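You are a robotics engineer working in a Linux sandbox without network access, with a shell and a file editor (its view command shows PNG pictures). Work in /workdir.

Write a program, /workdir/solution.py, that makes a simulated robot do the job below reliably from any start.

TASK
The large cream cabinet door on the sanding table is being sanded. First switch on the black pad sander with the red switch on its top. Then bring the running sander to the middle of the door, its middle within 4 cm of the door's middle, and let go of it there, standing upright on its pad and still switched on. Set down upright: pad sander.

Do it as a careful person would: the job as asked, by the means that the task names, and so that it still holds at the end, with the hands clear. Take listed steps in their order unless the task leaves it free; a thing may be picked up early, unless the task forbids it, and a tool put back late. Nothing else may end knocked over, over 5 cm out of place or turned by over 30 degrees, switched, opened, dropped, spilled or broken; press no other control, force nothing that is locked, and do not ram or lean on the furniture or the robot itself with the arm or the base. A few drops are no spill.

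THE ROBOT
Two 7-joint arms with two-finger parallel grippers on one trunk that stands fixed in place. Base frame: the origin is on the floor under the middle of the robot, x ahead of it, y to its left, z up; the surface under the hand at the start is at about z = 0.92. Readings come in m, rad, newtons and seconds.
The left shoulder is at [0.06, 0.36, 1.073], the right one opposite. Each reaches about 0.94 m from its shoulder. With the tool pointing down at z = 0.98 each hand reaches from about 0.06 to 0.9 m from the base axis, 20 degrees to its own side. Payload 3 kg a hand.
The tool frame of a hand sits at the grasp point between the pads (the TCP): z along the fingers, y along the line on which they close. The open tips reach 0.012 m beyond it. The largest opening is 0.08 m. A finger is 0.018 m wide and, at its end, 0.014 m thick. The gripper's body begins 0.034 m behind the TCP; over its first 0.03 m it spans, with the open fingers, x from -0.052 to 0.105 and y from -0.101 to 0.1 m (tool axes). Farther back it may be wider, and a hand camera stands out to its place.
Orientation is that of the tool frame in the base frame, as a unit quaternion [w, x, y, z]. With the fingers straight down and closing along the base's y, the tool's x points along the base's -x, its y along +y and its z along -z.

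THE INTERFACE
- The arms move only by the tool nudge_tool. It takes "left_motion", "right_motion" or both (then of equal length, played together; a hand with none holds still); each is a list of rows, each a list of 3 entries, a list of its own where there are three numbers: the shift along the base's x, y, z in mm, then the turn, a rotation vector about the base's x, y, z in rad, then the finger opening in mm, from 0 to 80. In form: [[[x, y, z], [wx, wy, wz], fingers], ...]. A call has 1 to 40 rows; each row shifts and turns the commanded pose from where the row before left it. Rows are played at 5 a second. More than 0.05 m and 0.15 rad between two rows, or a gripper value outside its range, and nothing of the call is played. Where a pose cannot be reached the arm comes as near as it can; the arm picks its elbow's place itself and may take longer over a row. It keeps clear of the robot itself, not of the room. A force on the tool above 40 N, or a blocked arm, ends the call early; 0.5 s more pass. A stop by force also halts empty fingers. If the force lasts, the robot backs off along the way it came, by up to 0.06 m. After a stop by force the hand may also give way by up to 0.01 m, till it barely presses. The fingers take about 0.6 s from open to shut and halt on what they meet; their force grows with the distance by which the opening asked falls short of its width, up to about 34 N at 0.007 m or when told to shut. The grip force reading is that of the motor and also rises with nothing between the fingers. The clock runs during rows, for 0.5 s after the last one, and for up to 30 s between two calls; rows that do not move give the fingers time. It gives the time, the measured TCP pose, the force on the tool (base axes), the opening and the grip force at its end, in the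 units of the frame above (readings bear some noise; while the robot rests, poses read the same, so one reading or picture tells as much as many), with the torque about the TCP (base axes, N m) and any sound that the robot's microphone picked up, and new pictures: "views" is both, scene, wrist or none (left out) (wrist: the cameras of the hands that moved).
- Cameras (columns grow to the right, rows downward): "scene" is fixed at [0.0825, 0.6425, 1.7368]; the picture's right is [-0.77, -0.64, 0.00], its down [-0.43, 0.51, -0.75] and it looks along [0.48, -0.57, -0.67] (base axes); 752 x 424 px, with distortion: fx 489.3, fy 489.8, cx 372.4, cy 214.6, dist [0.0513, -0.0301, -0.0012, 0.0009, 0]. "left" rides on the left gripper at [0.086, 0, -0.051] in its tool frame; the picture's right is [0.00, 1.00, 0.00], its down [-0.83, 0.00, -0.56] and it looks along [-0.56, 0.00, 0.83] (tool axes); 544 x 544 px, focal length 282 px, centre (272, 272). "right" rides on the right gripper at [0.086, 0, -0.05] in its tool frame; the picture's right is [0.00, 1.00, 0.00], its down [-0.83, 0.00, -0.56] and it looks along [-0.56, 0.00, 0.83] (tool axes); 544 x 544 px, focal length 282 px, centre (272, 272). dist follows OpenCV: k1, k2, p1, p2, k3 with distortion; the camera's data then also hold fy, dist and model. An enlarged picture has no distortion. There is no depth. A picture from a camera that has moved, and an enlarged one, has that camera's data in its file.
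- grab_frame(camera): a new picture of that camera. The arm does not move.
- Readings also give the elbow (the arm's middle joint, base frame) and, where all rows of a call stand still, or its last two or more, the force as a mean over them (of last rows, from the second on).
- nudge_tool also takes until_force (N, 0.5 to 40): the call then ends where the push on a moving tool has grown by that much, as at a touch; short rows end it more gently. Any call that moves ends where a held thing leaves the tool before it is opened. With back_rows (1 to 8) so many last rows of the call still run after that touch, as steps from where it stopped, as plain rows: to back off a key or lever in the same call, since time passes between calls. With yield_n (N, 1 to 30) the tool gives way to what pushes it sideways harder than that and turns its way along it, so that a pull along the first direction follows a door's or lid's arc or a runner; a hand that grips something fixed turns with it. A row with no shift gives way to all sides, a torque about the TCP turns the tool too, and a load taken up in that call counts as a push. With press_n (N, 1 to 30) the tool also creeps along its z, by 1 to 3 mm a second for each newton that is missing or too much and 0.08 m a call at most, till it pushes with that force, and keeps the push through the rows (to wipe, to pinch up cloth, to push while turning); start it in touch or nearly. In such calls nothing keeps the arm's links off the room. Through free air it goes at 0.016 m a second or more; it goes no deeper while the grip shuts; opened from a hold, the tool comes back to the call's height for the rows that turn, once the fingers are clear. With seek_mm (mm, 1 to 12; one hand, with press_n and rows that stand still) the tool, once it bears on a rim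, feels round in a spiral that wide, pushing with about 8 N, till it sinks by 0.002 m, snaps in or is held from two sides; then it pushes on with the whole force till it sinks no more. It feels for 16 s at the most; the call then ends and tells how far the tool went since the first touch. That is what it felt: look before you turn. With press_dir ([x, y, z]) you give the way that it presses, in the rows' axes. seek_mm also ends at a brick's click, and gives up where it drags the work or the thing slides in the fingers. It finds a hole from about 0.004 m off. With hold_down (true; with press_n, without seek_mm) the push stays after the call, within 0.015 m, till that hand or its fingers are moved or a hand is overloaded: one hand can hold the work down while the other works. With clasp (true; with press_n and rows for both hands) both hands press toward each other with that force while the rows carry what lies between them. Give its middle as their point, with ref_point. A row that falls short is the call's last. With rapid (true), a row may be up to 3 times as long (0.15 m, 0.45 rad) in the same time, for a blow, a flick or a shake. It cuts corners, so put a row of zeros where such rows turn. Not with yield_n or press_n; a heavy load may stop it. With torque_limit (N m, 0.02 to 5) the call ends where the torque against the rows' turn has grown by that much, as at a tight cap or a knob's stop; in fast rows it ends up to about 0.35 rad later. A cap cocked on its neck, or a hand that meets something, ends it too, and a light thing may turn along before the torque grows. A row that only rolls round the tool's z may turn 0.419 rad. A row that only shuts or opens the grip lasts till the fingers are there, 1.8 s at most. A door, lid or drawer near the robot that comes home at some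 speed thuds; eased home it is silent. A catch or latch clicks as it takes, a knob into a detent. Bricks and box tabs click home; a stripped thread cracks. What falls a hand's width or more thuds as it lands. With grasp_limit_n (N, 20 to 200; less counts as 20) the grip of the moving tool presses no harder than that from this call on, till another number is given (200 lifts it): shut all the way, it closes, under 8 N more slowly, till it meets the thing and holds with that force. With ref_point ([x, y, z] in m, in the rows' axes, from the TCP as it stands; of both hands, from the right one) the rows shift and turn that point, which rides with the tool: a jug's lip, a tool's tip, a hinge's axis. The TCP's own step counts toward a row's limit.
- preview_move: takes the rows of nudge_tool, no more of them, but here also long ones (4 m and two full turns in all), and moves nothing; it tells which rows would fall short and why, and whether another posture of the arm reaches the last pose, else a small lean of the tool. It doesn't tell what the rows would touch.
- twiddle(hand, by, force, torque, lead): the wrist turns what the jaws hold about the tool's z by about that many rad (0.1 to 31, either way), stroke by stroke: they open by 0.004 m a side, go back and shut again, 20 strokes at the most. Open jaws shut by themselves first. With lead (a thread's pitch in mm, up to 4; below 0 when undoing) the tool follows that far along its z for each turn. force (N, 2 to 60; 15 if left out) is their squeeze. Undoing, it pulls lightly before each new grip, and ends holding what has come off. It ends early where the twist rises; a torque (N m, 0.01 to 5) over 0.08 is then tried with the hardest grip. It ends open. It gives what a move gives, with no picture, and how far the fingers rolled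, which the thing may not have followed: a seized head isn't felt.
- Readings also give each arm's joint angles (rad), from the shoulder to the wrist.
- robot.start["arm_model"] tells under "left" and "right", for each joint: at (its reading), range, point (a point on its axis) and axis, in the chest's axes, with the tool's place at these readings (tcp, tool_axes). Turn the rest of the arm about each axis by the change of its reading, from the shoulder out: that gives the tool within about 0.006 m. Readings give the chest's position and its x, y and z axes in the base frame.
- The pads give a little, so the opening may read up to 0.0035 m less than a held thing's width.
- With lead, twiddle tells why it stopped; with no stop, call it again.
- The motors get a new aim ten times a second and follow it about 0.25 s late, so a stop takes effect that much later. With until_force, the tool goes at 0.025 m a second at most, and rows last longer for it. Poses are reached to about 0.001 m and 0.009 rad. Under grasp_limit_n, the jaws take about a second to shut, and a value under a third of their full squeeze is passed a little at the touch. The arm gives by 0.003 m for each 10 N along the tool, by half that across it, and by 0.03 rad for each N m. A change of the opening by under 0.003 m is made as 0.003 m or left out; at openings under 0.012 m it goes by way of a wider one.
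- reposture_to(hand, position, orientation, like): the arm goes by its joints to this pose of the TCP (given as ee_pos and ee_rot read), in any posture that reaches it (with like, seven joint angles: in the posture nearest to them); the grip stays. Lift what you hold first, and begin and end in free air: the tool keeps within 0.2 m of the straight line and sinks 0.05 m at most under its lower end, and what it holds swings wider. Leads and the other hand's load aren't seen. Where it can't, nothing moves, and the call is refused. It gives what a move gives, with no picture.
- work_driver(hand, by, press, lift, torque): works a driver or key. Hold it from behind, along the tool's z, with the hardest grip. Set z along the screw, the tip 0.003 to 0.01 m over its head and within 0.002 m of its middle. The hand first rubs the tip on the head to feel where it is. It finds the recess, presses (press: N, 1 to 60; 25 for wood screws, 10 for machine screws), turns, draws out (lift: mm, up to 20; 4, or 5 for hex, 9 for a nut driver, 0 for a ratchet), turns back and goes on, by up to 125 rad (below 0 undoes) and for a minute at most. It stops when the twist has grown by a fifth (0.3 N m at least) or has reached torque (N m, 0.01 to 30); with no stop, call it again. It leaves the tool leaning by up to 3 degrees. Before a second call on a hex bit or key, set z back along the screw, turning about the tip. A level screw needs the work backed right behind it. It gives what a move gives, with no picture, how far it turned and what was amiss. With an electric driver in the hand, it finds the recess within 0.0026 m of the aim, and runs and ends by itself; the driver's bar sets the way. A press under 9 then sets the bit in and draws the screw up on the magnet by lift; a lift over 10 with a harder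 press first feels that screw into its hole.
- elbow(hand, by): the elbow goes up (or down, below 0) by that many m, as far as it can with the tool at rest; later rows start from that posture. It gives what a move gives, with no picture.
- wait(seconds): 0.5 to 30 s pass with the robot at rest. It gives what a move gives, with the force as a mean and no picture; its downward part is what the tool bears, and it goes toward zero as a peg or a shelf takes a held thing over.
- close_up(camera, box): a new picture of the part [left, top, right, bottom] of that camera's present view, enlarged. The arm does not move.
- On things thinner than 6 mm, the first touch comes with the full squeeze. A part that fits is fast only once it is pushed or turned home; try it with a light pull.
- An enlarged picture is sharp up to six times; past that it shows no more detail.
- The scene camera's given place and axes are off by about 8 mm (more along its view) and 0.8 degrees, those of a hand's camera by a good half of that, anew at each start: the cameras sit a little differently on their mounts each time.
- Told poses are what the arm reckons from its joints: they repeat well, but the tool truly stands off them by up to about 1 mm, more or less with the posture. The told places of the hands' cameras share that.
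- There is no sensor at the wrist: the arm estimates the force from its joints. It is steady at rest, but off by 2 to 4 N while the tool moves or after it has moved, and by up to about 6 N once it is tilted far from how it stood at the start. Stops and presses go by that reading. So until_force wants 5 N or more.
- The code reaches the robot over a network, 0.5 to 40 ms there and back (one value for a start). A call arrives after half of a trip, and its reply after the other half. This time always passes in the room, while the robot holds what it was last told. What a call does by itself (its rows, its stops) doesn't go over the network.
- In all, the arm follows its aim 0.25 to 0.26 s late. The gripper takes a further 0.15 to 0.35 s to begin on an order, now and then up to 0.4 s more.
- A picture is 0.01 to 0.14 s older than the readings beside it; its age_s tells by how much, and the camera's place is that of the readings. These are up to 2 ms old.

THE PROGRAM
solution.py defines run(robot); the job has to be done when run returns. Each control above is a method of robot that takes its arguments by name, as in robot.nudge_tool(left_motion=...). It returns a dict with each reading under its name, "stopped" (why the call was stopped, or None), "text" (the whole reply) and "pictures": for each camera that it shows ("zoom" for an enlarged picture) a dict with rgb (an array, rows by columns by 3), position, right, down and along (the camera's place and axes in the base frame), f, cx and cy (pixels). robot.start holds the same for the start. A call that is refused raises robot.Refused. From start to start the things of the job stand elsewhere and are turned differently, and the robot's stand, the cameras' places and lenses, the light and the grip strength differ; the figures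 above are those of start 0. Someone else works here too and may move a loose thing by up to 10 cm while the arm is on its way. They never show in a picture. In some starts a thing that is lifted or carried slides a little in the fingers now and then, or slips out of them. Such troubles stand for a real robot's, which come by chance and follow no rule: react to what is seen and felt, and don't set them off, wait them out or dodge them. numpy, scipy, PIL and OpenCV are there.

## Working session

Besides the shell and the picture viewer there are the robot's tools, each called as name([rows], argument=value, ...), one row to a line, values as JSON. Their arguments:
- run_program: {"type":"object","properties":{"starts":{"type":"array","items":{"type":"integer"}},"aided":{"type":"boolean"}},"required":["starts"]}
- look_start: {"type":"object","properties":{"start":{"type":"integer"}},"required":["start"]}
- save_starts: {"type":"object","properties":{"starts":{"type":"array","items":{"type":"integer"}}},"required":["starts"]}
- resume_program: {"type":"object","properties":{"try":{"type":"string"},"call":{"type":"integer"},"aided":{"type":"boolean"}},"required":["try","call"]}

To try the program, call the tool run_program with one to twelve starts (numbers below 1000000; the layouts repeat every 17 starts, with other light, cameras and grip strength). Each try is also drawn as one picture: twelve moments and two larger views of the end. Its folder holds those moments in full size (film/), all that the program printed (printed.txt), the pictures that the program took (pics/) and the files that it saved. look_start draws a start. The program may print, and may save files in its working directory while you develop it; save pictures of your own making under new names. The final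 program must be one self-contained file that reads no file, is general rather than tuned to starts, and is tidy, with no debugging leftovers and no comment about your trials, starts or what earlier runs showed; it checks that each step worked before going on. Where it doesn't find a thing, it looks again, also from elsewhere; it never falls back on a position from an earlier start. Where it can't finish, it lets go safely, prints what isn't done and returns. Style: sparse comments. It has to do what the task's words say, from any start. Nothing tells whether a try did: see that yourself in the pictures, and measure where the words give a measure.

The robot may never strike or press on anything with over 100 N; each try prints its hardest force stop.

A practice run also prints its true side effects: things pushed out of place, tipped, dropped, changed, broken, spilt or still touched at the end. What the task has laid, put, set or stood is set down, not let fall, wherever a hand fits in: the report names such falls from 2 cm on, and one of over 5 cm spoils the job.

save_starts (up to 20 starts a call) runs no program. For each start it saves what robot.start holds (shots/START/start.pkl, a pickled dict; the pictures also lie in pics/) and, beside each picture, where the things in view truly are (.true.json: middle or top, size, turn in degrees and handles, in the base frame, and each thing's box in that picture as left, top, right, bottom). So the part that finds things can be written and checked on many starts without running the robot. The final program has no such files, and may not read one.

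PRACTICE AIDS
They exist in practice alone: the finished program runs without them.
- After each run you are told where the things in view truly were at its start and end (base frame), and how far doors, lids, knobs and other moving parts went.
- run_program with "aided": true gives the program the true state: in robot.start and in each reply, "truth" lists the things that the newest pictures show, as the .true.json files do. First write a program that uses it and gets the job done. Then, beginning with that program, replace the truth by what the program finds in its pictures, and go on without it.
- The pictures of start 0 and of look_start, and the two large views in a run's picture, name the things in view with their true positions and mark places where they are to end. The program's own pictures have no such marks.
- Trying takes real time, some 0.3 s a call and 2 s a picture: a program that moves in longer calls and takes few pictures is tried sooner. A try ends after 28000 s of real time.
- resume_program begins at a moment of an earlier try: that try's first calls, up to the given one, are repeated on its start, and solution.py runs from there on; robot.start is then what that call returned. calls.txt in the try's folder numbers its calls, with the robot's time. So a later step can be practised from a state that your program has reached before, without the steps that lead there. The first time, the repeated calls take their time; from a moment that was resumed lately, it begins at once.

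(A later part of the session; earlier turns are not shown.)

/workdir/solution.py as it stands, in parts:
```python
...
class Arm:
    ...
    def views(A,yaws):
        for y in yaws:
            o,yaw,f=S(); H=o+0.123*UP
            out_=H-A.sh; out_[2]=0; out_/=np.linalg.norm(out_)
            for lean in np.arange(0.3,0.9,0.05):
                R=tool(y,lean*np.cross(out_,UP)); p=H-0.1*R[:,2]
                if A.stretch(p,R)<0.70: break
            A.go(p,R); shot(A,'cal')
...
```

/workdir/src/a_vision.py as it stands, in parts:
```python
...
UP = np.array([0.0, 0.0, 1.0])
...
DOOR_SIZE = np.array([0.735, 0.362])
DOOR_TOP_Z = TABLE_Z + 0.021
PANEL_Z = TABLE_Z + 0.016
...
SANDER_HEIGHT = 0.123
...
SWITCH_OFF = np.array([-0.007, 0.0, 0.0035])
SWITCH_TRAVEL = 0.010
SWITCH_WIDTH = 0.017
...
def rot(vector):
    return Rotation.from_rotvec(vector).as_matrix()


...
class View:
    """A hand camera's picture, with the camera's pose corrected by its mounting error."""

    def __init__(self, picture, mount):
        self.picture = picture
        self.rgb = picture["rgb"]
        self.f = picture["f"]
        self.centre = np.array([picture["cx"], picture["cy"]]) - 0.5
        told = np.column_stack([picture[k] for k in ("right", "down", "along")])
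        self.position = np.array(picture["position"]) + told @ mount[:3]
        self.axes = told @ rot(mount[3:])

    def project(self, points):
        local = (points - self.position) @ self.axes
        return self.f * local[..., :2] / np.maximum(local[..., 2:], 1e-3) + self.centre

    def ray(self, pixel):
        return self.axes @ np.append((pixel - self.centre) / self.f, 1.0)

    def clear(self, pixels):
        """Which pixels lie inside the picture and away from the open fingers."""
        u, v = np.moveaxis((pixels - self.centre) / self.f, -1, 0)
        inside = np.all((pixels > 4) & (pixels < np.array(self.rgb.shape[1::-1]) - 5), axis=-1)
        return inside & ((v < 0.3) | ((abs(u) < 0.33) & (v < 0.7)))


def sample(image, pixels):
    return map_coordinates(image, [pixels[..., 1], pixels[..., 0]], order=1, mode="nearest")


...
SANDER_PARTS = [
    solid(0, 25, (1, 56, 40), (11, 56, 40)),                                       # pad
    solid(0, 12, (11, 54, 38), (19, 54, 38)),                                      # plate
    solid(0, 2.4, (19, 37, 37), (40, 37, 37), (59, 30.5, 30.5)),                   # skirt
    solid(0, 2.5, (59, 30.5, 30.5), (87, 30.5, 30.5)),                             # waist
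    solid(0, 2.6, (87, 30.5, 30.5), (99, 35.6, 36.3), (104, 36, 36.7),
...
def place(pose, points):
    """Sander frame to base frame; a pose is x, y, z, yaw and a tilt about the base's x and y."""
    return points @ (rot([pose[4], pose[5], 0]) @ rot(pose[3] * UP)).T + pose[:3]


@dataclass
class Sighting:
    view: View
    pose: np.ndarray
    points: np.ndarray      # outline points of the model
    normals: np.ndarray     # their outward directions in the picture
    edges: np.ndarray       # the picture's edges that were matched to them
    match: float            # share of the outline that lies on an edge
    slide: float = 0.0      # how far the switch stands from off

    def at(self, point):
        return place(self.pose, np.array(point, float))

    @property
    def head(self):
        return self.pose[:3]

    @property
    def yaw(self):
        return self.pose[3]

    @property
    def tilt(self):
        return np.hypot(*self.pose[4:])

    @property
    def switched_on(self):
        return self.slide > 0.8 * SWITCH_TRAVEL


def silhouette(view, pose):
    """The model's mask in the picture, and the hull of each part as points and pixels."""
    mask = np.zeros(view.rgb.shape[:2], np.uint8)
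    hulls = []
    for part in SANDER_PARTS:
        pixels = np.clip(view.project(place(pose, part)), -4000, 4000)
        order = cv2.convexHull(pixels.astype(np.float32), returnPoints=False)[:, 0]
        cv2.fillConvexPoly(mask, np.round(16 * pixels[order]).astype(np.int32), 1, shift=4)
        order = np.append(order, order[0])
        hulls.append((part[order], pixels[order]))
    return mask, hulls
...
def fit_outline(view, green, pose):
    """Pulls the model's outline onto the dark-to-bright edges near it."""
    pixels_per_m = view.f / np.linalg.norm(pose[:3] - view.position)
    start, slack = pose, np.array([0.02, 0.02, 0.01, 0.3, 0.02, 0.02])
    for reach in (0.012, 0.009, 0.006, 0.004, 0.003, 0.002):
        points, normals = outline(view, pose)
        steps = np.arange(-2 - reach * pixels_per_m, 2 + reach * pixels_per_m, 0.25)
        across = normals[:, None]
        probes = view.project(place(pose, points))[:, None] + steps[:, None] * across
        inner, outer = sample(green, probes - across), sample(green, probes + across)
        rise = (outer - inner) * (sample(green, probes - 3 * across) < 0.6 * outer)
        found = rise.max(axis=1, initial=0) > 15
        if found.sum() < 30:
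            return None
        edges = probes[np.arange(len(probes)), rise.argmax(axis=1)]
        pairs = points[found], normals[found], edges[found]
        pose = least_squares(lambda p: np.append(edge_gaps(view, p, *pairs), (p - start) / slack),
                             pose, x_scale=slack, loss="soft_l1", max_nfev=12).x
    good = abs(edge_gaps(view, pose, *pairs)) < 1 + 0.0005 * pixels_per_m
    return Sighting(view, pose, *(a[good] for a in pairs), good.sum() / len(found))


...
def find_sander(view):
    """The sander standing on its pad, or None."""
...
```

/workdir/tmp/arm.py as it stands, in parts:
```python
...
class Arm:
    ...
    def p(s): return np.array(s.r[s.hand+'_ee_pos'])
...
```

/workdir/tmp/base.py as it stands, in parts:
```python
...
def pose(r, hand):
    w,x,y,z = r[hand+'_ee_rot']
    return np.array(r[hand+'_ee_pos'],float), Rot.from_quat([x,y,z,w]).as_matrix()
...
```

```bash
cd /workdir; cat > tmp/t2.py <<'EOF'
import sys,glob,pickle,json,time; sys.path.insert(0,'src')
from a_vision import *
np.set_printoptions(suppress=True,linewidth=200,precision=1)
for i in range(17):
    st=pickle.load(open(f'shots/{i}/start.pkl','rb'))
    print(i,[(p['f'],p['cx'],p['cy'],p.get('dist'),p['rgb'].shape) for h,p in st['pictures'].items() if h!='scene'])
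for f in ['runs/006_start5/views.pkl','runs/006_start4/views.pkl']:
  v=pickle.load(open(f,'rb'))
  for x in v:
    if x[0] in('cal','hover'):
        s=find_sander(View(x[2],np.zeros(6)))
        print(x[0],x[1],x[2]['age_s'],x[3]['pad sander']['centre'],s and (s.pose[:3]*1000,np.degrees(s.pose[3:])))
EOF
python3 tmp/t2.py; head -8 runs/006_start5/printed.txt
```

```text
0 [(282.3, 272.0, 272.0, None, (544, 544, 3)), (282.3, 272.0, 272.0, None, (544, 544, 3))]
1 [(282.3, 272.0, 272.0, None, (544, 544, 3)), (282.3, 272.0, 272.0, None, (544, 544, 3))]
2 [(282.3, 272.0, 272.0, None, (544, 544, 3)), (282.3, 272.0, 272.0, None, (544, 544, 3))]
3 [(282.3, 272.0, 272.0, None, (544, 544, 3)), (282.3, 272.0, 272.0, None, (544, 544, 3))]
4 [(282.3, 272.0, 272.0, None, (544, 544, 3)), (282.3, 272.0, 272.0, None, (544, 544, 3))]
5 [(282.3, 272.0, 272.0, None, (544, 544, 3)), (282.3, 272.0, 272.0, None, (544, 544, 3))]
6 [(282.3, 272.0, 272.0, None, (544, 544, 3)), (282.3, 272.0, 272.0, None, (544, 544, 3))]
7 [(282.3, 272.0, 272.0, None, (544, 544, 3)), (282.3, 272.0, 272.0, None, (544, 544, 3))]
8 [(282.3, 272.0, 272.0, None, (544, 544, 3)), (282.3, 272.0, 272.0, None, (544, 544, 3))]
9 [(282.3, 272.0, 272.0, None, (544, 544, 3)), (282.3, 272.0, 272.0, None, (544, 544, 3))]
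10 [(282.3, 272.0, 272.0, None, (544, 544, 3)), (282.3, 272.0, 272.0, None, (544, 544, 3))]
11 [(282.3, 272.0, 272.0, None, (544, 544, 3)), (282.3, 272.0, 272.0, None, (544, 544, 3))]
12 [(282.3, 272.0, 272.0, None, (544, 544, 3)), (282.3, 272.0, 272.0, None, (544, 544, 3))]
13 [(282.3, 272.0, 272.0, None, (544, 544, 3)), (282.3, 272.0, 272.0, None, (544, 544, 3))]
14 [(282.3, 272.0, 272.0, None, (544, 544, 3)), (282.3, 272.0, 272.0, None, (544, 544, 3))]
15 [(282.3, 272.0, 272.0, None, (544, 544, 3)), (282.3, 272.0, 272.0, None, (544, 544, 3))]
16 [(282.3, 272.0, 272.0, None, (544, 544, 3)), (282.3, 272.0, 272.0, None, (544, 544, 3))]
cal left 0.019 [0.62, -0.014, 0.997] (array([ 609.6,  -28.3, 1067.6]), array([-90. ,   0.2,   0.6]))
cal left 0.026 [0.62, -0.014, 0.997] (array([ 612.9,  -22.1, 1067.8]), array([-90.1,   0. ,   0.5]))
cal left 0.033 [0.62, -0.014, 0.997] (array([ 618.1,  -22.4, 1066.4]), array([-90.8,  -0.4,  -6.5]))
hover left 0.041 [0.62, -0.014, 0.997] (array([ 621.1,  -22.2, 1070.2]), array([-90.3,   0.7,   0.2]))
cal right 0.043 [0.62, -0.015, 0.997] (array([ 623.6,  -30.1, 1063.5]), array([-90. ,   0. ,   0.2]))
cal right 0.026 [0.62, -0.015, 0.997] (array([ 622. ,  -28.6, 1062.3]), array([-89.2,   0.9,   0.5]))
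cal right 0.02 [0.62, -0.015, 0.997] (array([ 617.5,  -29. , 1062.5]), array([-90.5,   0.2,  -0.5]))
hover right 0.028 [0.62, -0.015, 0.997] None
cal left 0.037 [0.72, 0.127, 0.997] (array([ 724.1,  110.7, 1056.1]), array([-89.4,   0.2,   0.4]))
cal left 0.026 [0.72, 0.127, 0.997] (array([ 723.8,  109.2, 1056.7]), array([-89.7,  -0.2,   0. ]))
cal left 0.015 [0.72, 0.127, 0.997] (array([ 724.9,  106.2, 1053.6]), array([-89.8,  -1.4,   0.7]))
hover left 0.017 [0.72, 0.127, 0.997] (array([ 721. ,  108.5, 1054.7]), array([-89.6,   0.8,   0.1]))
cal right 0.033 [0.72, 0.125, 0.997] (array([ 717.2,  113.7, 1058.1]), array([-89.9,  -0.3,  -0.1]))
cal right 0.032 [0.72, 0.125, 0.997] (array([ 715.4,  108.8, 1055.4]), array([-89.3,   1.1,  -0.1]))
cal right 0.031 [0.72, 0.125, 0.997] (array([ 715.8,  103.3, 1055.4]), array([-90. ,   0.8,  -0.6]))
hover right 0.024 [0.72, 0.125, 0.997] (array([ 714.4,  102.9, 1055.7]), array([-90.6,   0.6,  -0.8]))
right 2.0 [ 0.4  -0.42  1.35] err [-0.7  0.4 -0.3] 0.003 F [-0.6, -2.1, 0.7] T [0.32, 0.0, 0.14] w 0.08 0.1 str 0.548 
left 4.3 [ 0.5958 -0.0141  1.1545] err [-0.2 -0.2 -0.6] 0.004 F [0.4, 1.5, -0.1] T [-0.09, 0.26, -0.09] w 0.08 0.1 str 0.568 
left 6.5 [ 0.5958 -0.0141  1.1545] err [-0.1  0.1  1.1] 0.006 F [0.2, -0.5, 0.2] T [0.01, 0.14, -0.14] w 0.08 0.0 str 0.568 
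left 8.7 [ 0.5958 -0.0141  1.1545] err [-0.1  0.3 -0.6] 0.008 F [0.9, 1.5, 0.5] T [-0.16, 0.07, -0.16] w 0.08 0.1 str 0.568 
left 10.4 [ 0.62   -0.0035  1.111 ] err [-0.9  0.3  0.1] 0.006 F [1.1, 0.1, -0.6] T [-0.07, 0.11, -0.01] w 0.0 24.1 str 0.629 
left 11.8 [ 0.62   -0.0035  1.086 ] err [ 1.1 -1.  -0.6] 0.005 F [1.0, 1.0, -0.6] T [-0.12, 0.1, 0.1] w 0.0 24.1 str 0.620 
left 16.0 [ 0.62   -0.0035  1.064 ] err [ 0.4 -0.6  7.1] 0.005 F [0.0, 0.6, 0.7] T [-0.04, 0.01, 0.1] w 0.0 24.6 str 0.613 stopped in row 18 (left hand): the force on the tool changed
touch 0.1350999999999999
```

```bash
cd /workdir; python3 -c "
import pickle,numpy as np,cv2
from PIL import Image
v=pickle.load(open('runs/006_start5/views.pkl','rb'))
print([(x[0],x[1]) for x in v])
ims=[cv2.resize(v[i][2]['rgb'],None,fx=.75,fy=.75,interpolation=cv2.INTER_AREA) for i in (2,3,4,9,10,11,13,17)]
Image.fromarray(np.vstack([np.hstack(ims[:4]),np.hstack(ims[4:])])).save('tmp/z.png')
"
```

```text
[('cal', 'left'), ('cal', 'left'), ('cal', 'left'), ('hover', 'left'), ('touch', 'left'), ('after', 'left'), ('door', 'right'), ('cal', 'right'), ('cal', 'right'), ('cal', 'right'), ('hover', 'right'), ('in', 'right'), ('grip', 'right'), ('lift', 'right'), ('carry', 'right'), ('open', 'right'), ('after', 'right'), ('door', 'right')]
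```

View /workdir/tmp/z.png

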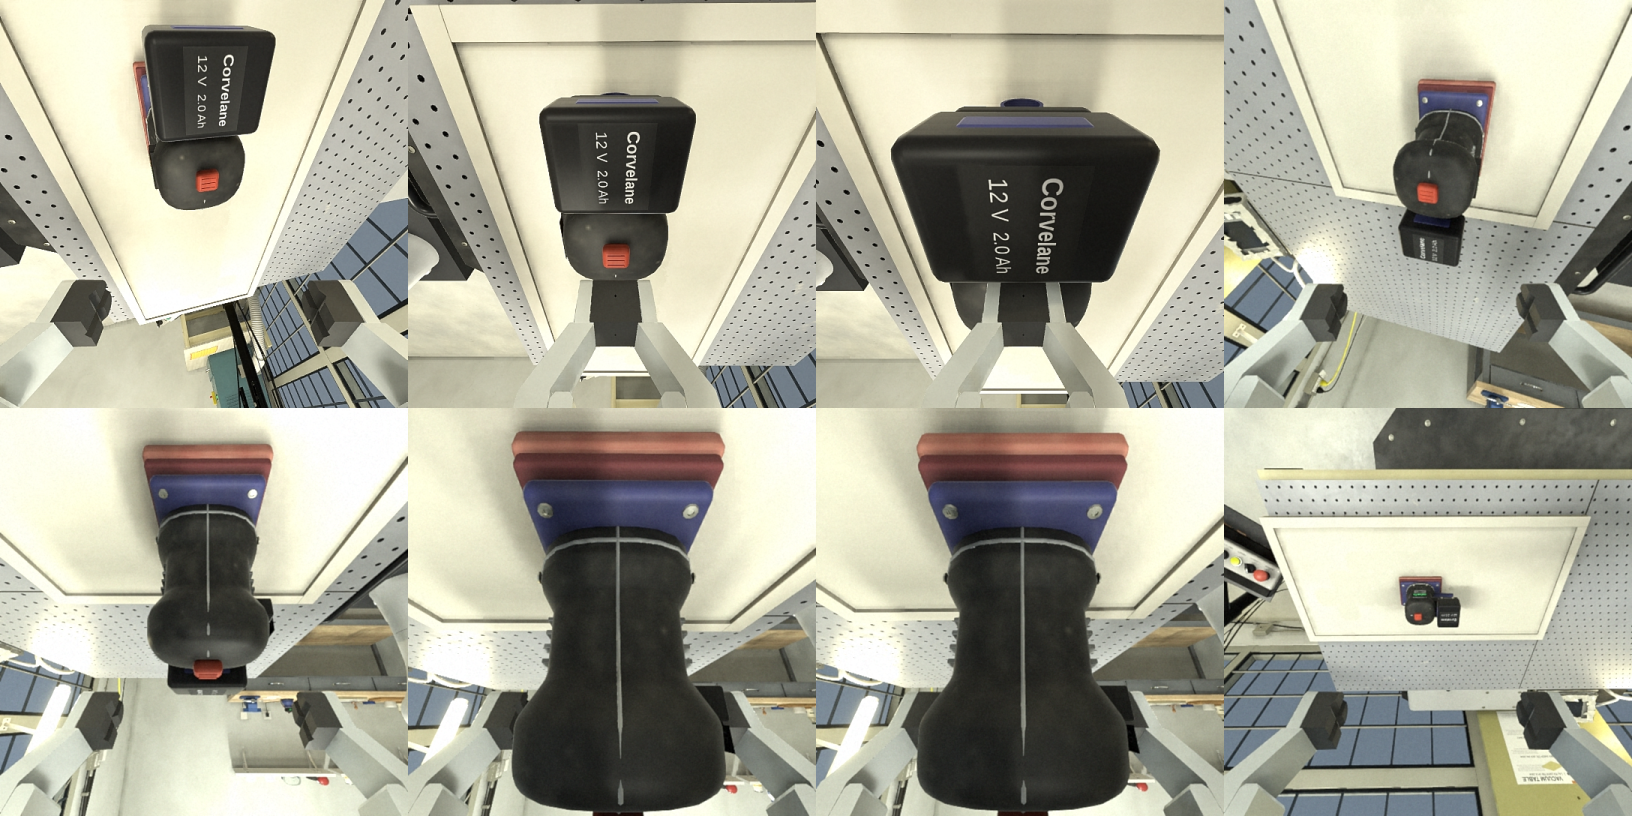

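```bash
cd /workdir; python3 - <<'EOF'
s=open('src/a_vision.py').read()
a=s.index('@dataclass'); 
head=s[:a]
head=head.replace('''    def __init__(self, picture, mount):
        self.picture = picture
        self.rgb = picture["rgb"]
        self.f = picture["f"]
        self.centre = np.array([picture["cx"], picture["cy"]]) - 0.5
        told = np.column_stack([picture[k] for k in ("right", "down", "along")])
        self.position = np.array(picture["position"]) + told @ mount[:3]
        self.axes = told @ rot(mount[3:])
''','''    def __init__(self, picture, mount):
        self.rgb = picture["rgb"]
        self.green = cv2.GaussianBlur(self.rgb[..., 1].astype(np.float32), (0, 0), 0.8)
        self.f = picture["f"]
        self.centre = np.array([picture["cx"], picture["cy"]]) - 0.5
        self.axes = np.column_stack([picture[k] for k in ("right", "down", "along")])
        self.position = np.array(picture["position"]) + self.axes @ mount
''').replace("with the camera's pose corrected by its mounting error","with the camera's place corrected by its mounting error")
body='''@dataclass
class Sighting:
    view: View
    pose: np.ndarray
    match: float            # share of the model's outline that lies on an edge
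    slide: float = None     # how far the switch stands from off, where that could be seen

    def at(self, point):
        return place(self.pose, np.array(point, float))

    @property
    def head(self):
        return self.pose[:3]

    @property
    def yaw(self):
        return self.pose[3]

    @property
    def tilt(self):
        return np.hypot(*self.pose[4:])

    @property
    def switched_on(self):
        return self.slide is not None and self.slide > 0.85 * SWITCH_TRAVEL


def silhouette(view, pose):
    """The model's mask in the picture, and the hull of each part as points and pixels."""
    mask = np.zeros(view.rgb.shape[:2], np.uint8)
    hulls = []
    for part in SANDER_PARTS:
        pixels = np.clip(view.project(place(pose, part)), -4000, 4000)
        order = cv2.convexHull(pixels.astype(np.float32), returnPoints=False)[:, 0]
        cv2.fillConvexPoly(mask, np.round(16 * pixels[order]).astype(np.int32), 1, shift=4)
        order = np.append(order, order[0])
        hulls.append((part[order], pixels[order]))
    return mask, hulls


def outline(view, pose):
    """Model points on the outline, and their outward directions in the picture."""
    mask, hulls = silhouette(view, pose)
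    points, normals = [], []
    for corners, pixels in hulls:
        sides = np.diff(pixels, axis=0)
        lengths = np.linalg.norm(sides, axis=1)
        run = np.append(0, np.cumsum(lengths))
        along = np.arange(0, run[-1], 2.5)
        i = np.searchsorted(run, along, side="right") - 1
        share = ((along - run[i]) / lengths[i])[:, None]
        points.append(corners[i] + share * (corners[i + 1] - corners[i]))
        normals.append(sides[i, ::-1] * [1, -1] / lengths[i, None])
    points, normals = np.vstack(points), np.vstack(normals)
    outside = view.project(place(pose, points)) + 2.5 * normals
    keep = view.clear(outside) & (sample(mask.astype(np.float32), outside) < 0.2)
    return points[keep], normals[keep]


def fit_outline(view, start, sway=0.002):
    """Pulls the model's outline onto the dark-to-bright edges near it; sway is its ease of tilt."""
    pose = np.array(start, float)
    pixels_per_m = view.f / np.linalg.norm(pose[:3] - view.position)
    slack = np.array([0.02, 0.02, 0.01, 0.3, sway, sway])
    for reach in (0.012, 0.010, 0.007, 0.005, 0.003, 0.002):
        points, normals = outline(view, pose)
        steps = np.arange(-2 - reach * pixels_per_m, 2 + reach * pixels_per_m, 0.25)
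        across = normals[:, None]
        probes = view.project(place(pose, points))[:, None] + steps[:, None] * across
        deep, inner, outer = (sample(view.green, probes + k * across) for k in (-3, -1, 1))
        rise = (outer - inner) * (deep < 0.7 * outer)
        found = rise.max(axis=1) > 15
        if found.sum() < 30:
            return Sighting(view, pose, 0.0)
        edges = probes[np.arange(len(probes)), rise.argmax(axis=1)]

        def gaps(p):
            return np.sum((view.project(place(p, points)) - edges) * normals, axis=1)[found]

        pose = least_squares(lambda p: np.append(gaps(p), (p - start) / slack), pose, x_scale=slack,
                             loss=robust_loss(found.sum()), max_nfev=12).x
    return Sighting(view, pose, np.sum(abs(gaps(pose)) < 1 + 0.0006 * pixels_per_m) / len(found))


def red_spots(view):
    """Middles and areas of the bright red patches."""
    rgb = cv2.GaussianBlur(view.rgb, (0, 0), 0.7).astype(np.float32)
    redness = rgb[..., 0] - rgb[..., 1:].max(axis=2)
    mask = (redness > 0.38 * rgb[..., 0]) & (redness > 25)
    _, _, stats, middles = cv2.connectedComponentsWithStats(mask.astype(np.uint8))
    return zip(middles[1:], stats[1:, cv2.CC_STAT_AREA])


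def switch_places(view, height):
    """Where red patches of the switch's size on a dark ground would lie at that height."""
    turn = np.linspace(0, 2 * np.pi, 24, endpoint=False)
    circle = np.column_stack([np.cos(turn), np.sin(turn)])
    places = []
    for pixel, area in red_spots(view):
        ray = view.ray(pixel)
        if area < 12 or ray[2] > -0.4 * np.linalg.norm(ray):
            continue
        depth = (height - view.position[2]) / ray[2]
        size = view.f * SWITCH_WIDTH / depth
        ground = np.median(sample(view.green, pixel + 0.95 * size * circle))
        darkness = ground / sample(view.rgb[..., 0].astype(np.float32), pixel[None])[0]
        if 0.55 < np.sqrt(area) / size < 1.6 and darkness < 0.7:
            places.append((darkness, view.position + depth * ray))
    return [spot for _, spot in sorted(places, key=lambda item: item[0])]


def read_switch(seen):
    off = seen.at(SWITCH_OFF)
    for spot in switch_places(seen.view, off[2]):
        along, aside, _ = rot(-seen.yaw * UP) @ (spot - off)
        if abs(aside) < 0.005 and abs(along - SWITCH_TRAVEL / 2) < 0.010:
            return along
    return None


def find_sander(view, expected=None):
    """The sander standing on its pad, or None."""
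    def guesses():
        if expected is not None:
            yield np.append(expected[:4], [0, 0])
        dark = np.where(view.green < 0.5 * np.percentile(view.green, 75), 1, -2)
        for spot in switch_places(view, PANEL_Z + SANDER_HEIGHT + SWITCH_OFF[2])[:3]:
            poses = [np.array([*(spot - SWITCH_OFF[2] * UP), yaw, 0, 0])
                     for yaw in np.linspace(-np.pi, np.pi, 36, endpoint=False)]
            yield from sorted(poses, key=lambda p: -dark[silhouette(view, p)[0] > 0].sum())[:4]

    best = None
    for guess in guesses():
        seen = fit_outline(view, guess)
        if seen.match < 0.8:
            seen = max(seen, fit_outline(view, seen.pose, sway=0.03), key=lambda s: s.match)
        if best is None or seen.match > best.match:
            best = seen
        if best.match > 0.8:
            break
    if best is None or best.match < 0.6:
        return None
    best.slide = read_switch(best)
    return best


def mounting_error(sightings):
    """The camera shift under which all sightings agree, and the worst disagreement left."""
    matrix = np.vstack([np.hstack([-s.view.axes, np.eye(3)]) for s in sightings])
    heads = np.concatenate([s.head for s in sightings])
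    damping = 0.1 * np.eye(3, 6)
    x = np.linalg.lstsq(np.vstack([matrix, damping]), np.append(heads, np.zeros(3)), rcond=None)[0]
    return x[:3], np.linalg.norm((matrix @ x - heads).reshape(-1, 3), axis=1).max()


# ---------------------------------------------------------------- the door

def find_door(view):
    """The middle of the door: a rectangle of its size with a change of colour at all four sides."""
    cell, band, cells = 0.004, 6, 360
    logs = np.log(cv2.GaussianBlur(view.rgb, (0, 0), 1.0).astype(np.float32) + 10)
    colour = np.dstack([logs[..., 0], 2 * (logs[..., 0] + logs[..., 1] - 2 * logs[..., 2])])
    size = np.round(DOOR_SIZE / cell).astype(int)
    ticks = (np.arange(cells) - cells / 2) * cell
    grid = np.stack(np.meshgrid(ticks, ticks, [0.0], indexing="ij"), axis=-1)[:, :, 0]
    origin = np.array([0.65, view.position[1], DOOR_TOP_Z])
    best, middle = 0.0, None
    for angle in np.radians(np.arange(0, 180, 2)):
        ground = origin + grid @ rot(angle * UP).T
        pixels = view.project(ground).astype(np.float32)
        shown = view.clear(pixels).astype(np.float32)
        flat = cv2.remap(colour, pixels, None, cv2.INTER_LINEAR) * shown[..., None]
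        steps = []
        for axis in (0, 1):
            box = (size[1], band) if axis == 0 else (band, size[0])
            share = cv2.blur(shown, box, borderType=cv2.BORDER_CONSTANT)
            mean = cv2.blur(flat, box, borderType=cv2.BORDER_CONSTANT) / (share[..., None] + 1e-6)
            step = np.roll(mean, band // 2, axis) - np.roll(mean, -band // 2, axis)
            share = np.minimum(np.roll(share, band // 2, axis), np.roll(share, -band // 2, axis))
            step = np.hypot(step[..., 0], step[..., 1]) * (share > 0.6)
            steps += [np.roll(step, side * (size[axis] // 2), axis) for side in (-1, 1)]
        score = np.prod(steps, axis=0) ** 0.25
        i = np.unravel_index(score.argmax(), score.shape)
        if score[i] > best:
            best, middle = score[i], ground[i]; dbg=(np.degrees(angle),[round(float(s[i]),2) for s in steps])
    return middle, best, dbg


'''
body=body.replace("loss=robust_loss(found.sum()), ",'loss="soft_l1", ')
open('src/a_vision.py','w').write(head+body)
EOF
cat > tmp/testd.py <<'EOF'
import sys,glob,pickle,json,time; sys.path.insert(0,'src')
from a_vision import *
np.set_printoptions(suppress=True,linewidth=200,precision=1)
for i in range(17):
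    d=f'shots/{i}'
    st=pickle.load(open(d+'/start.pkl','rb'))
    T={t['name']:t for t in json.load(open(f'{d}/pics/000_right.true.json'))['things']}
    o=''
    for h in('right','left'):
        t0=time.time(); m,b,dbg=find_door(View(st['pictures'][h],np.zeros(3)))
        o+=f" | {h} {(m-T['large cabinet door']['centre'])[:2]*1000} {b:.2f} {dbg[0]:.0f} {dbg[1]}"
    print(i,o,round(time.time()-t0,1))
EOF
python3 tmp/testd.py
```

```text
0  | right [  -4.  -179.5] 0.41 90 [0.34, 0.39, 0.69, 0.31] | left [190.4 535.5] 0.26 176 [0.55, 0.49, 0.21, 0.08] 1.9
1  | right [-12.   -7.4] 0.51 90 [0.59, 0.41, 0.78, 0.35] | left [436. 357.] 0.29 0 [0.38, 0.43, 0.3, 0.15] 1.8
2  | right [-4.  -0.5] 0.36 90 [0.17, 0.67, 0.41, 0.37] | left [113.  544.3] 0.23 176 [0.51, 0.34, 0.18, 0.09] 2.5
3  | right [0.  7.6] 0.47 90 [0.64, 0.39, 0.45, 0.41] | left [319.  319.4] 0.31 178 [0.35, 0.3, 0.23, 0.38] 1.7
4  | right [-4.   4.8] 0.43 90 [0.58, 0.42, 0.54, 0.27] | left [111.6 480.6] 0.31 178 [0.79, 0.4, 0.24, 0.11] 1.8
5  | right [ 4.  -2.8] 0.42 90 [0.54, 0.69, 0.31, 0.28] | left [184.2 298.3] 0.23 170 [0.16, 0.25, 0.3, 0.23] 2.3
6  | right [-4.  -8.2] 0.36 90 [0.24, 0.4, 0.46, 0.41] | left [310.1 322.2] 0.33 178 [0.4, 0.4, 0.2, 0.35] 1.9
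7  | right [  0. -44.] 0.40 90 [0.31, 0.53, 0.42, 0.37] | left [276.9 411.4] 0.25 10 [0.29, 0.28, 0.31, 0.16] 1.7
8  | right [4.  0.7] 0.40 90 [0.47, 0.42, 0.37, 0.36] | left [279.  402.7] 0.23 12 [0.29, 0.35, 0.22, 0.14] 1.7
9  | right [560.8 -90.1] 0.29 2 [0.32, 0.33, 0.24, 0.28] | left [109.3 464. ] 0.26 178 [0.77, 0.41, 0.25, 0.06] 1.7
10  | right [ 2.  -3.1] 0.42 90 [0.4, 0.45, 0.48, 0.37] | left [287.  385.2] 0.26 12 [0.27, 0.27, 0.39, 0.15] 1.7
11  | right [-8.   2.4] 0.34 90 [0.2, 0.49, 0.44, 0.3] | left [328.  345.1] 0.20 0 [0.12, 0.4, 0.18, 0.19] 1.7
12  | right [  13.  -142.1] 0.30 90 [0.25, 0.41, 0.26, 0.3] | left [143.7 526.3] 0.26 86 [0.37, 0.19, 0.19, 0.35] 1.8
13  | right [  -8.  -151.6] 0.34 90 [0.24, 0.56, 0.35, 0.3] | left [308.8 335.6] 0.36 178 [0.4, 0.5, 0.25, 0.33] 1.8
14  | right [ 1.  -0.5] 0.43 90 [0.53, 0.37, 0.47, 0.36] | left [192.5 346.4] 0.35 2 [0.57, 0.29, 0.39, 0.23] 1.8
15  | right [ 0.  -3.9] 0.31 90 [0.15, 0.45, 0.41, 0.34] | left [277.5 386.8] 0.28 14 [0.34, 0.28, 0.43, 0.14] 1.9
16  | right [ 4.  -0.8] 0.31 90 [0.14, 0.42, 0.46, 0.34] | left [277.5 379.3] 0.26 14 [0.37, 0.21, 0.42, 0.15] 2.6
```

```bash
cd /workdir; cat > tmp/t3.py <<'EOF'
import sys,glob,pickle,json,time; sys.path.insert(0,'src')
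from a_vision import *
from PIL import Image
cols=[]
for i in (0,1,2,4,5,9,12,13):
    st=pickle.load(open(f'shots/{i}/start.pkl','rb'))
    v=View(st['pictures']['right'],np.zeros(3))
    X,Y=np.meshgrid(np.arange(.25,1.15,.004),np.arange(-.7,.5,.004))
    px=v.project(np.dstack([X,Y,X*0+DOOR_TOP_Z])).astype(np.float32)
    im=cv2.remap(v.rgb,px,None,cv2.INTER_LINEAR)
    L=np.log(cv2.GaussianBlur(im,(0,0),1.).astype(np.float32)+10)
    yel=L[...,0]+L[...,1]-2*L[...,2]
    g=np.log(cv2.GaussianBlur(im[...,1].astype(np.float32),(0,0),.6)+10)
    hat=cv2.morphologyEx(g,cv2.MORPH_CLOSE,np.ones((5,5)))-g
    cl=np.max([cv2.morphologyEx(g,cv2.MORPH_CLOSE,k)*-1 for k in (np.ones((1,5)),np.ones((5,1)))],0)*-1-g
    tex=cv2.dilate(cl,np.ones((7,7)))
    f=lambda a: np.dstack([np.clip(a,0,255).astype(np.uint8)]*3)
    cols.append(np.vstack([im,f(yel*300+60),f(tex*1200)]))
Image.fromarray(np.hstack(cols)).save('tmp/z.png')
EOF
python3 tmp/t3.py
```

```text
(no output)
```

View /workdir/tmp/z.png

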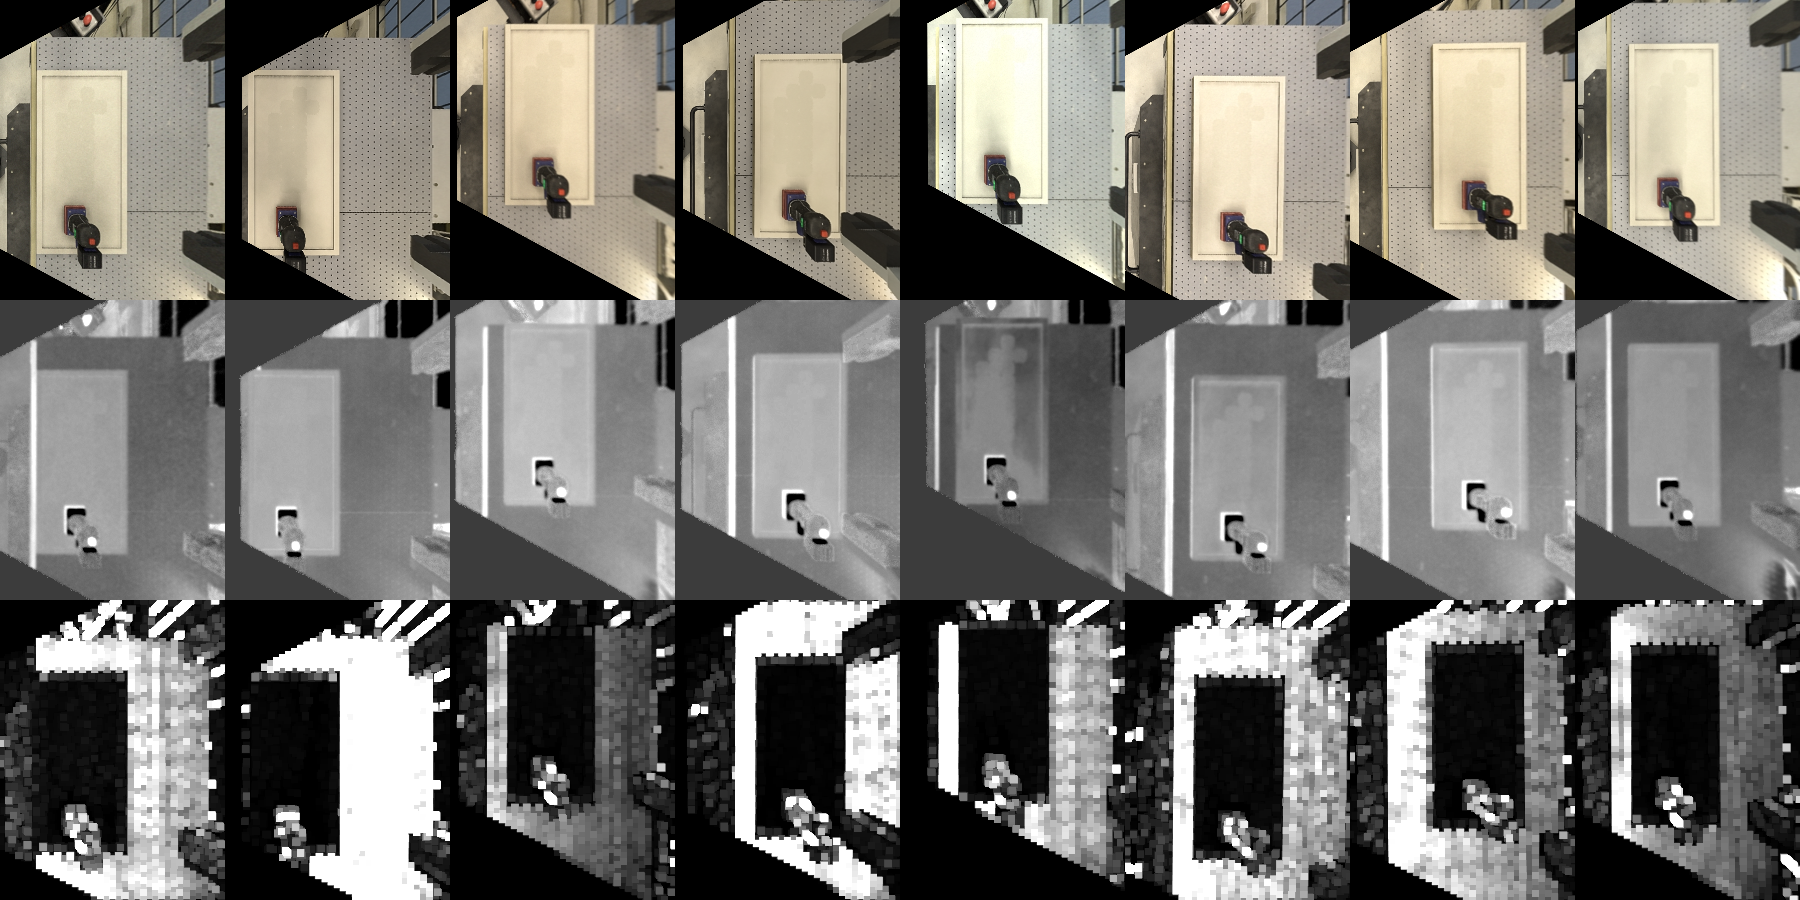

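```bash
cd /workdir; python3 - <<'EOF'
s=open('src/a_vision.py').read()
a=s.index('def find_door')
s=s[:a]+'''def plain_and_bright(green):
    """Marks the cells of a top view that are light and have none of the table's holes near."""
    shade = np.log(cv2.GaussianBlur(green, (0, 0), 0.5) + 10)
    filled = [cv2.morphologyEx(shade, cv2.MORPH_CLOSE, np.ones(k)) for k in ((1, 5), (5, 1))]
    holes = cv2.dilate(np.minimum(*filled) - shade, np.ones((7, 7)))
    return (holes < 0.04) & (green > 0.6 * np.percentile(green[green > 0], 90))


def find_door(view):
    """The middle of a plain light rectangle of the door's size with four edges, or None."""
    cell, cells, band = 0.004, 360, 6
    size = np.round(DOOR_SIZE / cell).astype(int)
    ticks = (np.arange(cells) - (cells - 1) / 2) * cell
    grid = np.stack(np.meshgrid(ticks, ticks, [0.0], indexing="ij"), axis=-1)[:, :, 0]
    origin = np.array([0.65, view.position[1], DOOR_TOP_Z])
    pixels = view.project(origin + grid).astype(np.float32)
    top = cv2.remap(view.rgb.astype(np.float32), pixels, None, cv2.INTER_LINEAR)
    shown = view.clear(pixels)
    if not shown.any():
        return None
    red, green, blue = np.moveaxis(np.log(top + 10), -1, 0)
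    layers = np.dstack([red, 2 * (red + green - 2 * blue), plain_and_bright(top[..., 1]), shown])
    layers = (layers * shown[..., None]).astype(np.float32)

    best, middle = 0.0, None
    for angle in np.radians(np.arange(0, 180, 1.5)):
        turned = grid @ rot(angle * UP).T
        flat = cv2.remap(layers, (turned[..., 1::-1] / cell + (cells - 1) / 2).astype(np.float32),
                         None, cv2.INTER_LINEAR)
        plain = cv2.blur(flat[..., 2], (size[1], size[0]), borderType=cv2.BORDER_CONSTANT)
        if plain.max() < 0.8:
            continue
        sides = []
        for axis, box in enumerate([(size[1], band), (band, size[0])]):
            sums = cv2.blur(flat, box, borderType=cv2.BORDER_CONSTANT)
            before, after = np.roll(sums, band // 2, axis), np.roll(sums, -band // 2, axis)
            step = before[..., :2] / (before[..., 3:] + 1e-6) - after[..., :2] / (after[..., 3:] + 1e-6)
            step = np.linalg.norm(step, axis=2) * (np.minimum(before[..., 3], after[..., 3]) > 0.5)
            sides += [np.roll(step, way * (size[axis] // 2), axis) for way in (-1, 1)]
        score = np.prod(sides, axis=0) ** 0.25 * plain ** 6 * (np.min(sides, axis=0) > 0.08)
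        i = np.unravel_index(score.argmax(), score.shape)
        if score[i] > best and plain[i] > 0.8:
            best, middle = score[i], origin + turned[i]
            global dbg; dbg=(round(float(best),2),round(np.degrees(angle)),round(float(plain[i]),2),[round(float(s[i]),2) for s in sides])
    return middle


'''
open('src/a_vision.py','w').write(s)
EOF
cat > tmp/testd.py <<'EOF'
import sys,glob,pickle,json,time; sys.path.insert(0,'src')
import a_vision as A
from a_vision import *
np.set_printoptions(suppress=True,linewidth=200,precision=1)
for i in range(17):
    d=f'shots/{i}'
    st=pickle.load(open(d+'/start.pkl','rb'))
    T={t['name']:t for t in json.load(open(f'{d}/pics/000_right.true.json'))['things']}
    o=''
    for h in('right','left'):
        t0=time.time(); m=find_door(View(st['pictures'][h],np.zeros(3)))
        o+=f" | {h} "+('None' if m is None else f"{(m-T['large cabinet door']['centre'])[:2]*1000} {A.dbg}")
    print(i,o,round(time.time()-t0,1))
for f in sorted(glob.glob('runs/006*/views.pkl')):
    for x in pickle.load(open(f,'rb')):
        if x[0]=='door':
            m=find_door(View(x[2],np.zeros(3))); print(f,'None' if m is None else f"{(m-x[3]['large cabinet door']['centre'])[:2]*1000} {A.dbg}")
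EOF
python3 tmp/testd.py
```

```text
0  | right [-6.  -1.5] (0.14, 90, 0.84, [0.17, 0.47, 0.74, 0.41]) | left None 0.7
1  | right [-6.  -5.4] (0.16, 90, 0.83, [0.55, 0.44, 0.57, 0.48]) | left None 0.7
2  | right [-2.   1.5] (0.14, 90, 0.85, [0.16, 0.72, 0.4, 0.37]) | left None 0.7
3  | right [2.  9.6] (0.12, 90, 0.8, [0.61, 0.43, 0.42, 0.42]) | left None 0.6
4  | right [-2.   2.8] (0.12, 90, 0.81, [0.58, 0.45, 0.51, 0.32]) | left None 0.6
5  | right [10.  -0.8] (0.17, 90, 0.86, [0.55, 0.76, 0.25, 0.32]) | left None 0.7
6  | right None | left None 0.7
7  | right [  2. -46.] (0.13, 90, 0.83, [0.3, 0.59, 0.38, 0.39]) | left None 0.6
8  | right [6.  2.7] (0.18, 90, 0.87, [0.46, 0.42, 0.33, 0.4]) | left None 0.7
9  | right [0.  2.6] (0.08, 90, 0.81, [0.14, 0.35, 0.49, 0.32]) | left None 0.6
10  | right [ 4.  -5.1] (0.13, 90, 0.81, [0.44, 0.43, 0.47, 0.42]) | left None 0.7
11  | right [-2.   0.4] (0.15, 90, 0.87, [0.19, 0.58, 0.34, 0.37]) | left None 0.7
12  | right [ 7.  -4.1] (0.1, 90, 0.85, [0.18, 0.31, 0.44, 0.26]) | left None 0.7
13  | right [-6.   2.4] (0.13, 90, 0.86, [0.15, 0.36, 0.45, 0.4]) | left None 0.7
14  | right [3.  1.5] (0.15, 90, 0.84, [0.51, 0.41, 0.45, 0.4]) | left None 0.7
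15  | right [-2.  -1.9] (0.1, 90, 0.82, [0.15, 0.46, 0.48, 0.31]) | left None 0.7
16  | right [6.  1.2] (0.09, 90, 0.81, [0.14, 0.45, 0.45, 0.39]) | left None 0.7
runs/006_start1/views.pkl [-10.    2.8] (0.12, 90, 0.82, [0.18, 0.34, 0.88, 0.41])
runs/006_start1/views.pkl None
runs/006_start4/views.pkl [2. 2.] (0.11, 90, 0.82, [0.2, 0.46, 0.33, 0.43])
runs/006_start4/views.pkl None
runs/006_start5/views.pkl [10.   6.1] (0.13, 90, 0.86, [0.19, 0.5, 0.29, 0.4])
runs/006_start5/views.pkl [10.   1.1] (0.14, 90, 0.84, [0.34, 0.7, 0.29, 0.39])
runs/006_start7/views.pkl [ 2.  -5.1] (0.14, 90, 0.85, [0.21, 0.45, 0.41, 0.43])
runs/006_start7/views.pkl [ 2. -6.] (0.15, 90, 0.84, [0.44, 0.44, 0.4, 0.42])
```

save_starts(starts=[100,101,102,103,104,105,106,107,108,109,110,111,112,113,114,115,116,117,118,119])

```text
shots/100: start.pkl, pics/000_scene.true.json, pics/000_right.true.json, pics/000_left.true.json
shots/101: start.pkl, pics/000_scene.true.json, pics/000_right.true.json, pics/000_left.true.json
shots/102: start.pkl, pics/000_scene.true.json, pics/000_right.true.json, pics/000_left.true.json
shots/103: start.pkl, pics/000_scene.true.json, pics/000_right.true.json, pics/000_left.true.json
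shots/104: start.pkl, pics/000_scene.true.json, pics/000_right.true.json, pics/000_left.true.json
shots/105: start.pkl, pics/000_scene.true.json, pics/000_right.true.json, pics/000_left.true.json
shots/106: start.pkl, pics/000_scene.true.json, pics/000_right.true.json, pics/000_left.true.json
shots/107: start.pkl, pics/000_scene.true.json, pics/000_right.true.json, pics/000_left.true.json
shots/108: start.pkl, pics/000_scene.true.json, pics/000_right.true.json, pics/000_left.true.json
shots/109: start.pkl, pics/000_scene.true.json, pics/000_right.true.json, pics/000_left.true.json
shots/110: start.pkl, pics/000_scene.true.json, pics/000_right.true.json, pics/000_left.true.json
shots/111: start.pkl, pics/000_scene.true.json, pics/000_right.true.json, pics/000_left.true.json
shots/112: start.pkl, pics/000_scene.true.json, pics/000_right.true.json, pics/000_left.true.json
shots/113: start.pkl, pics/000_scene.true.json, pics/000_right.true.json, pics/000_left.true.json
shots/114: start.pkl, pics/000_scene.true.json, pics/000_right.true.json, pics/000_left.true.json
shots/115: start.pkl, pics/000_scene.true.json, pics/000_right.true.json, pics/000_left.true.json
shots/116: start.pkl, pics/000_scene.true.json, pics/000_right.true.json, pics/000_left.true.json
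shots/117: start.pkl, pics/000_scene.true.json, pics/000_right.true.json, pics/000_left.true.json
shots/118: start.pkl, pics/000_scene.true.json, pics/000_right.true.json, pics/000_left.true.json
shots/119: start.pkl, pics/000_scene.true.json, pics/000_right.true.json, pics/000_left.true.json
```

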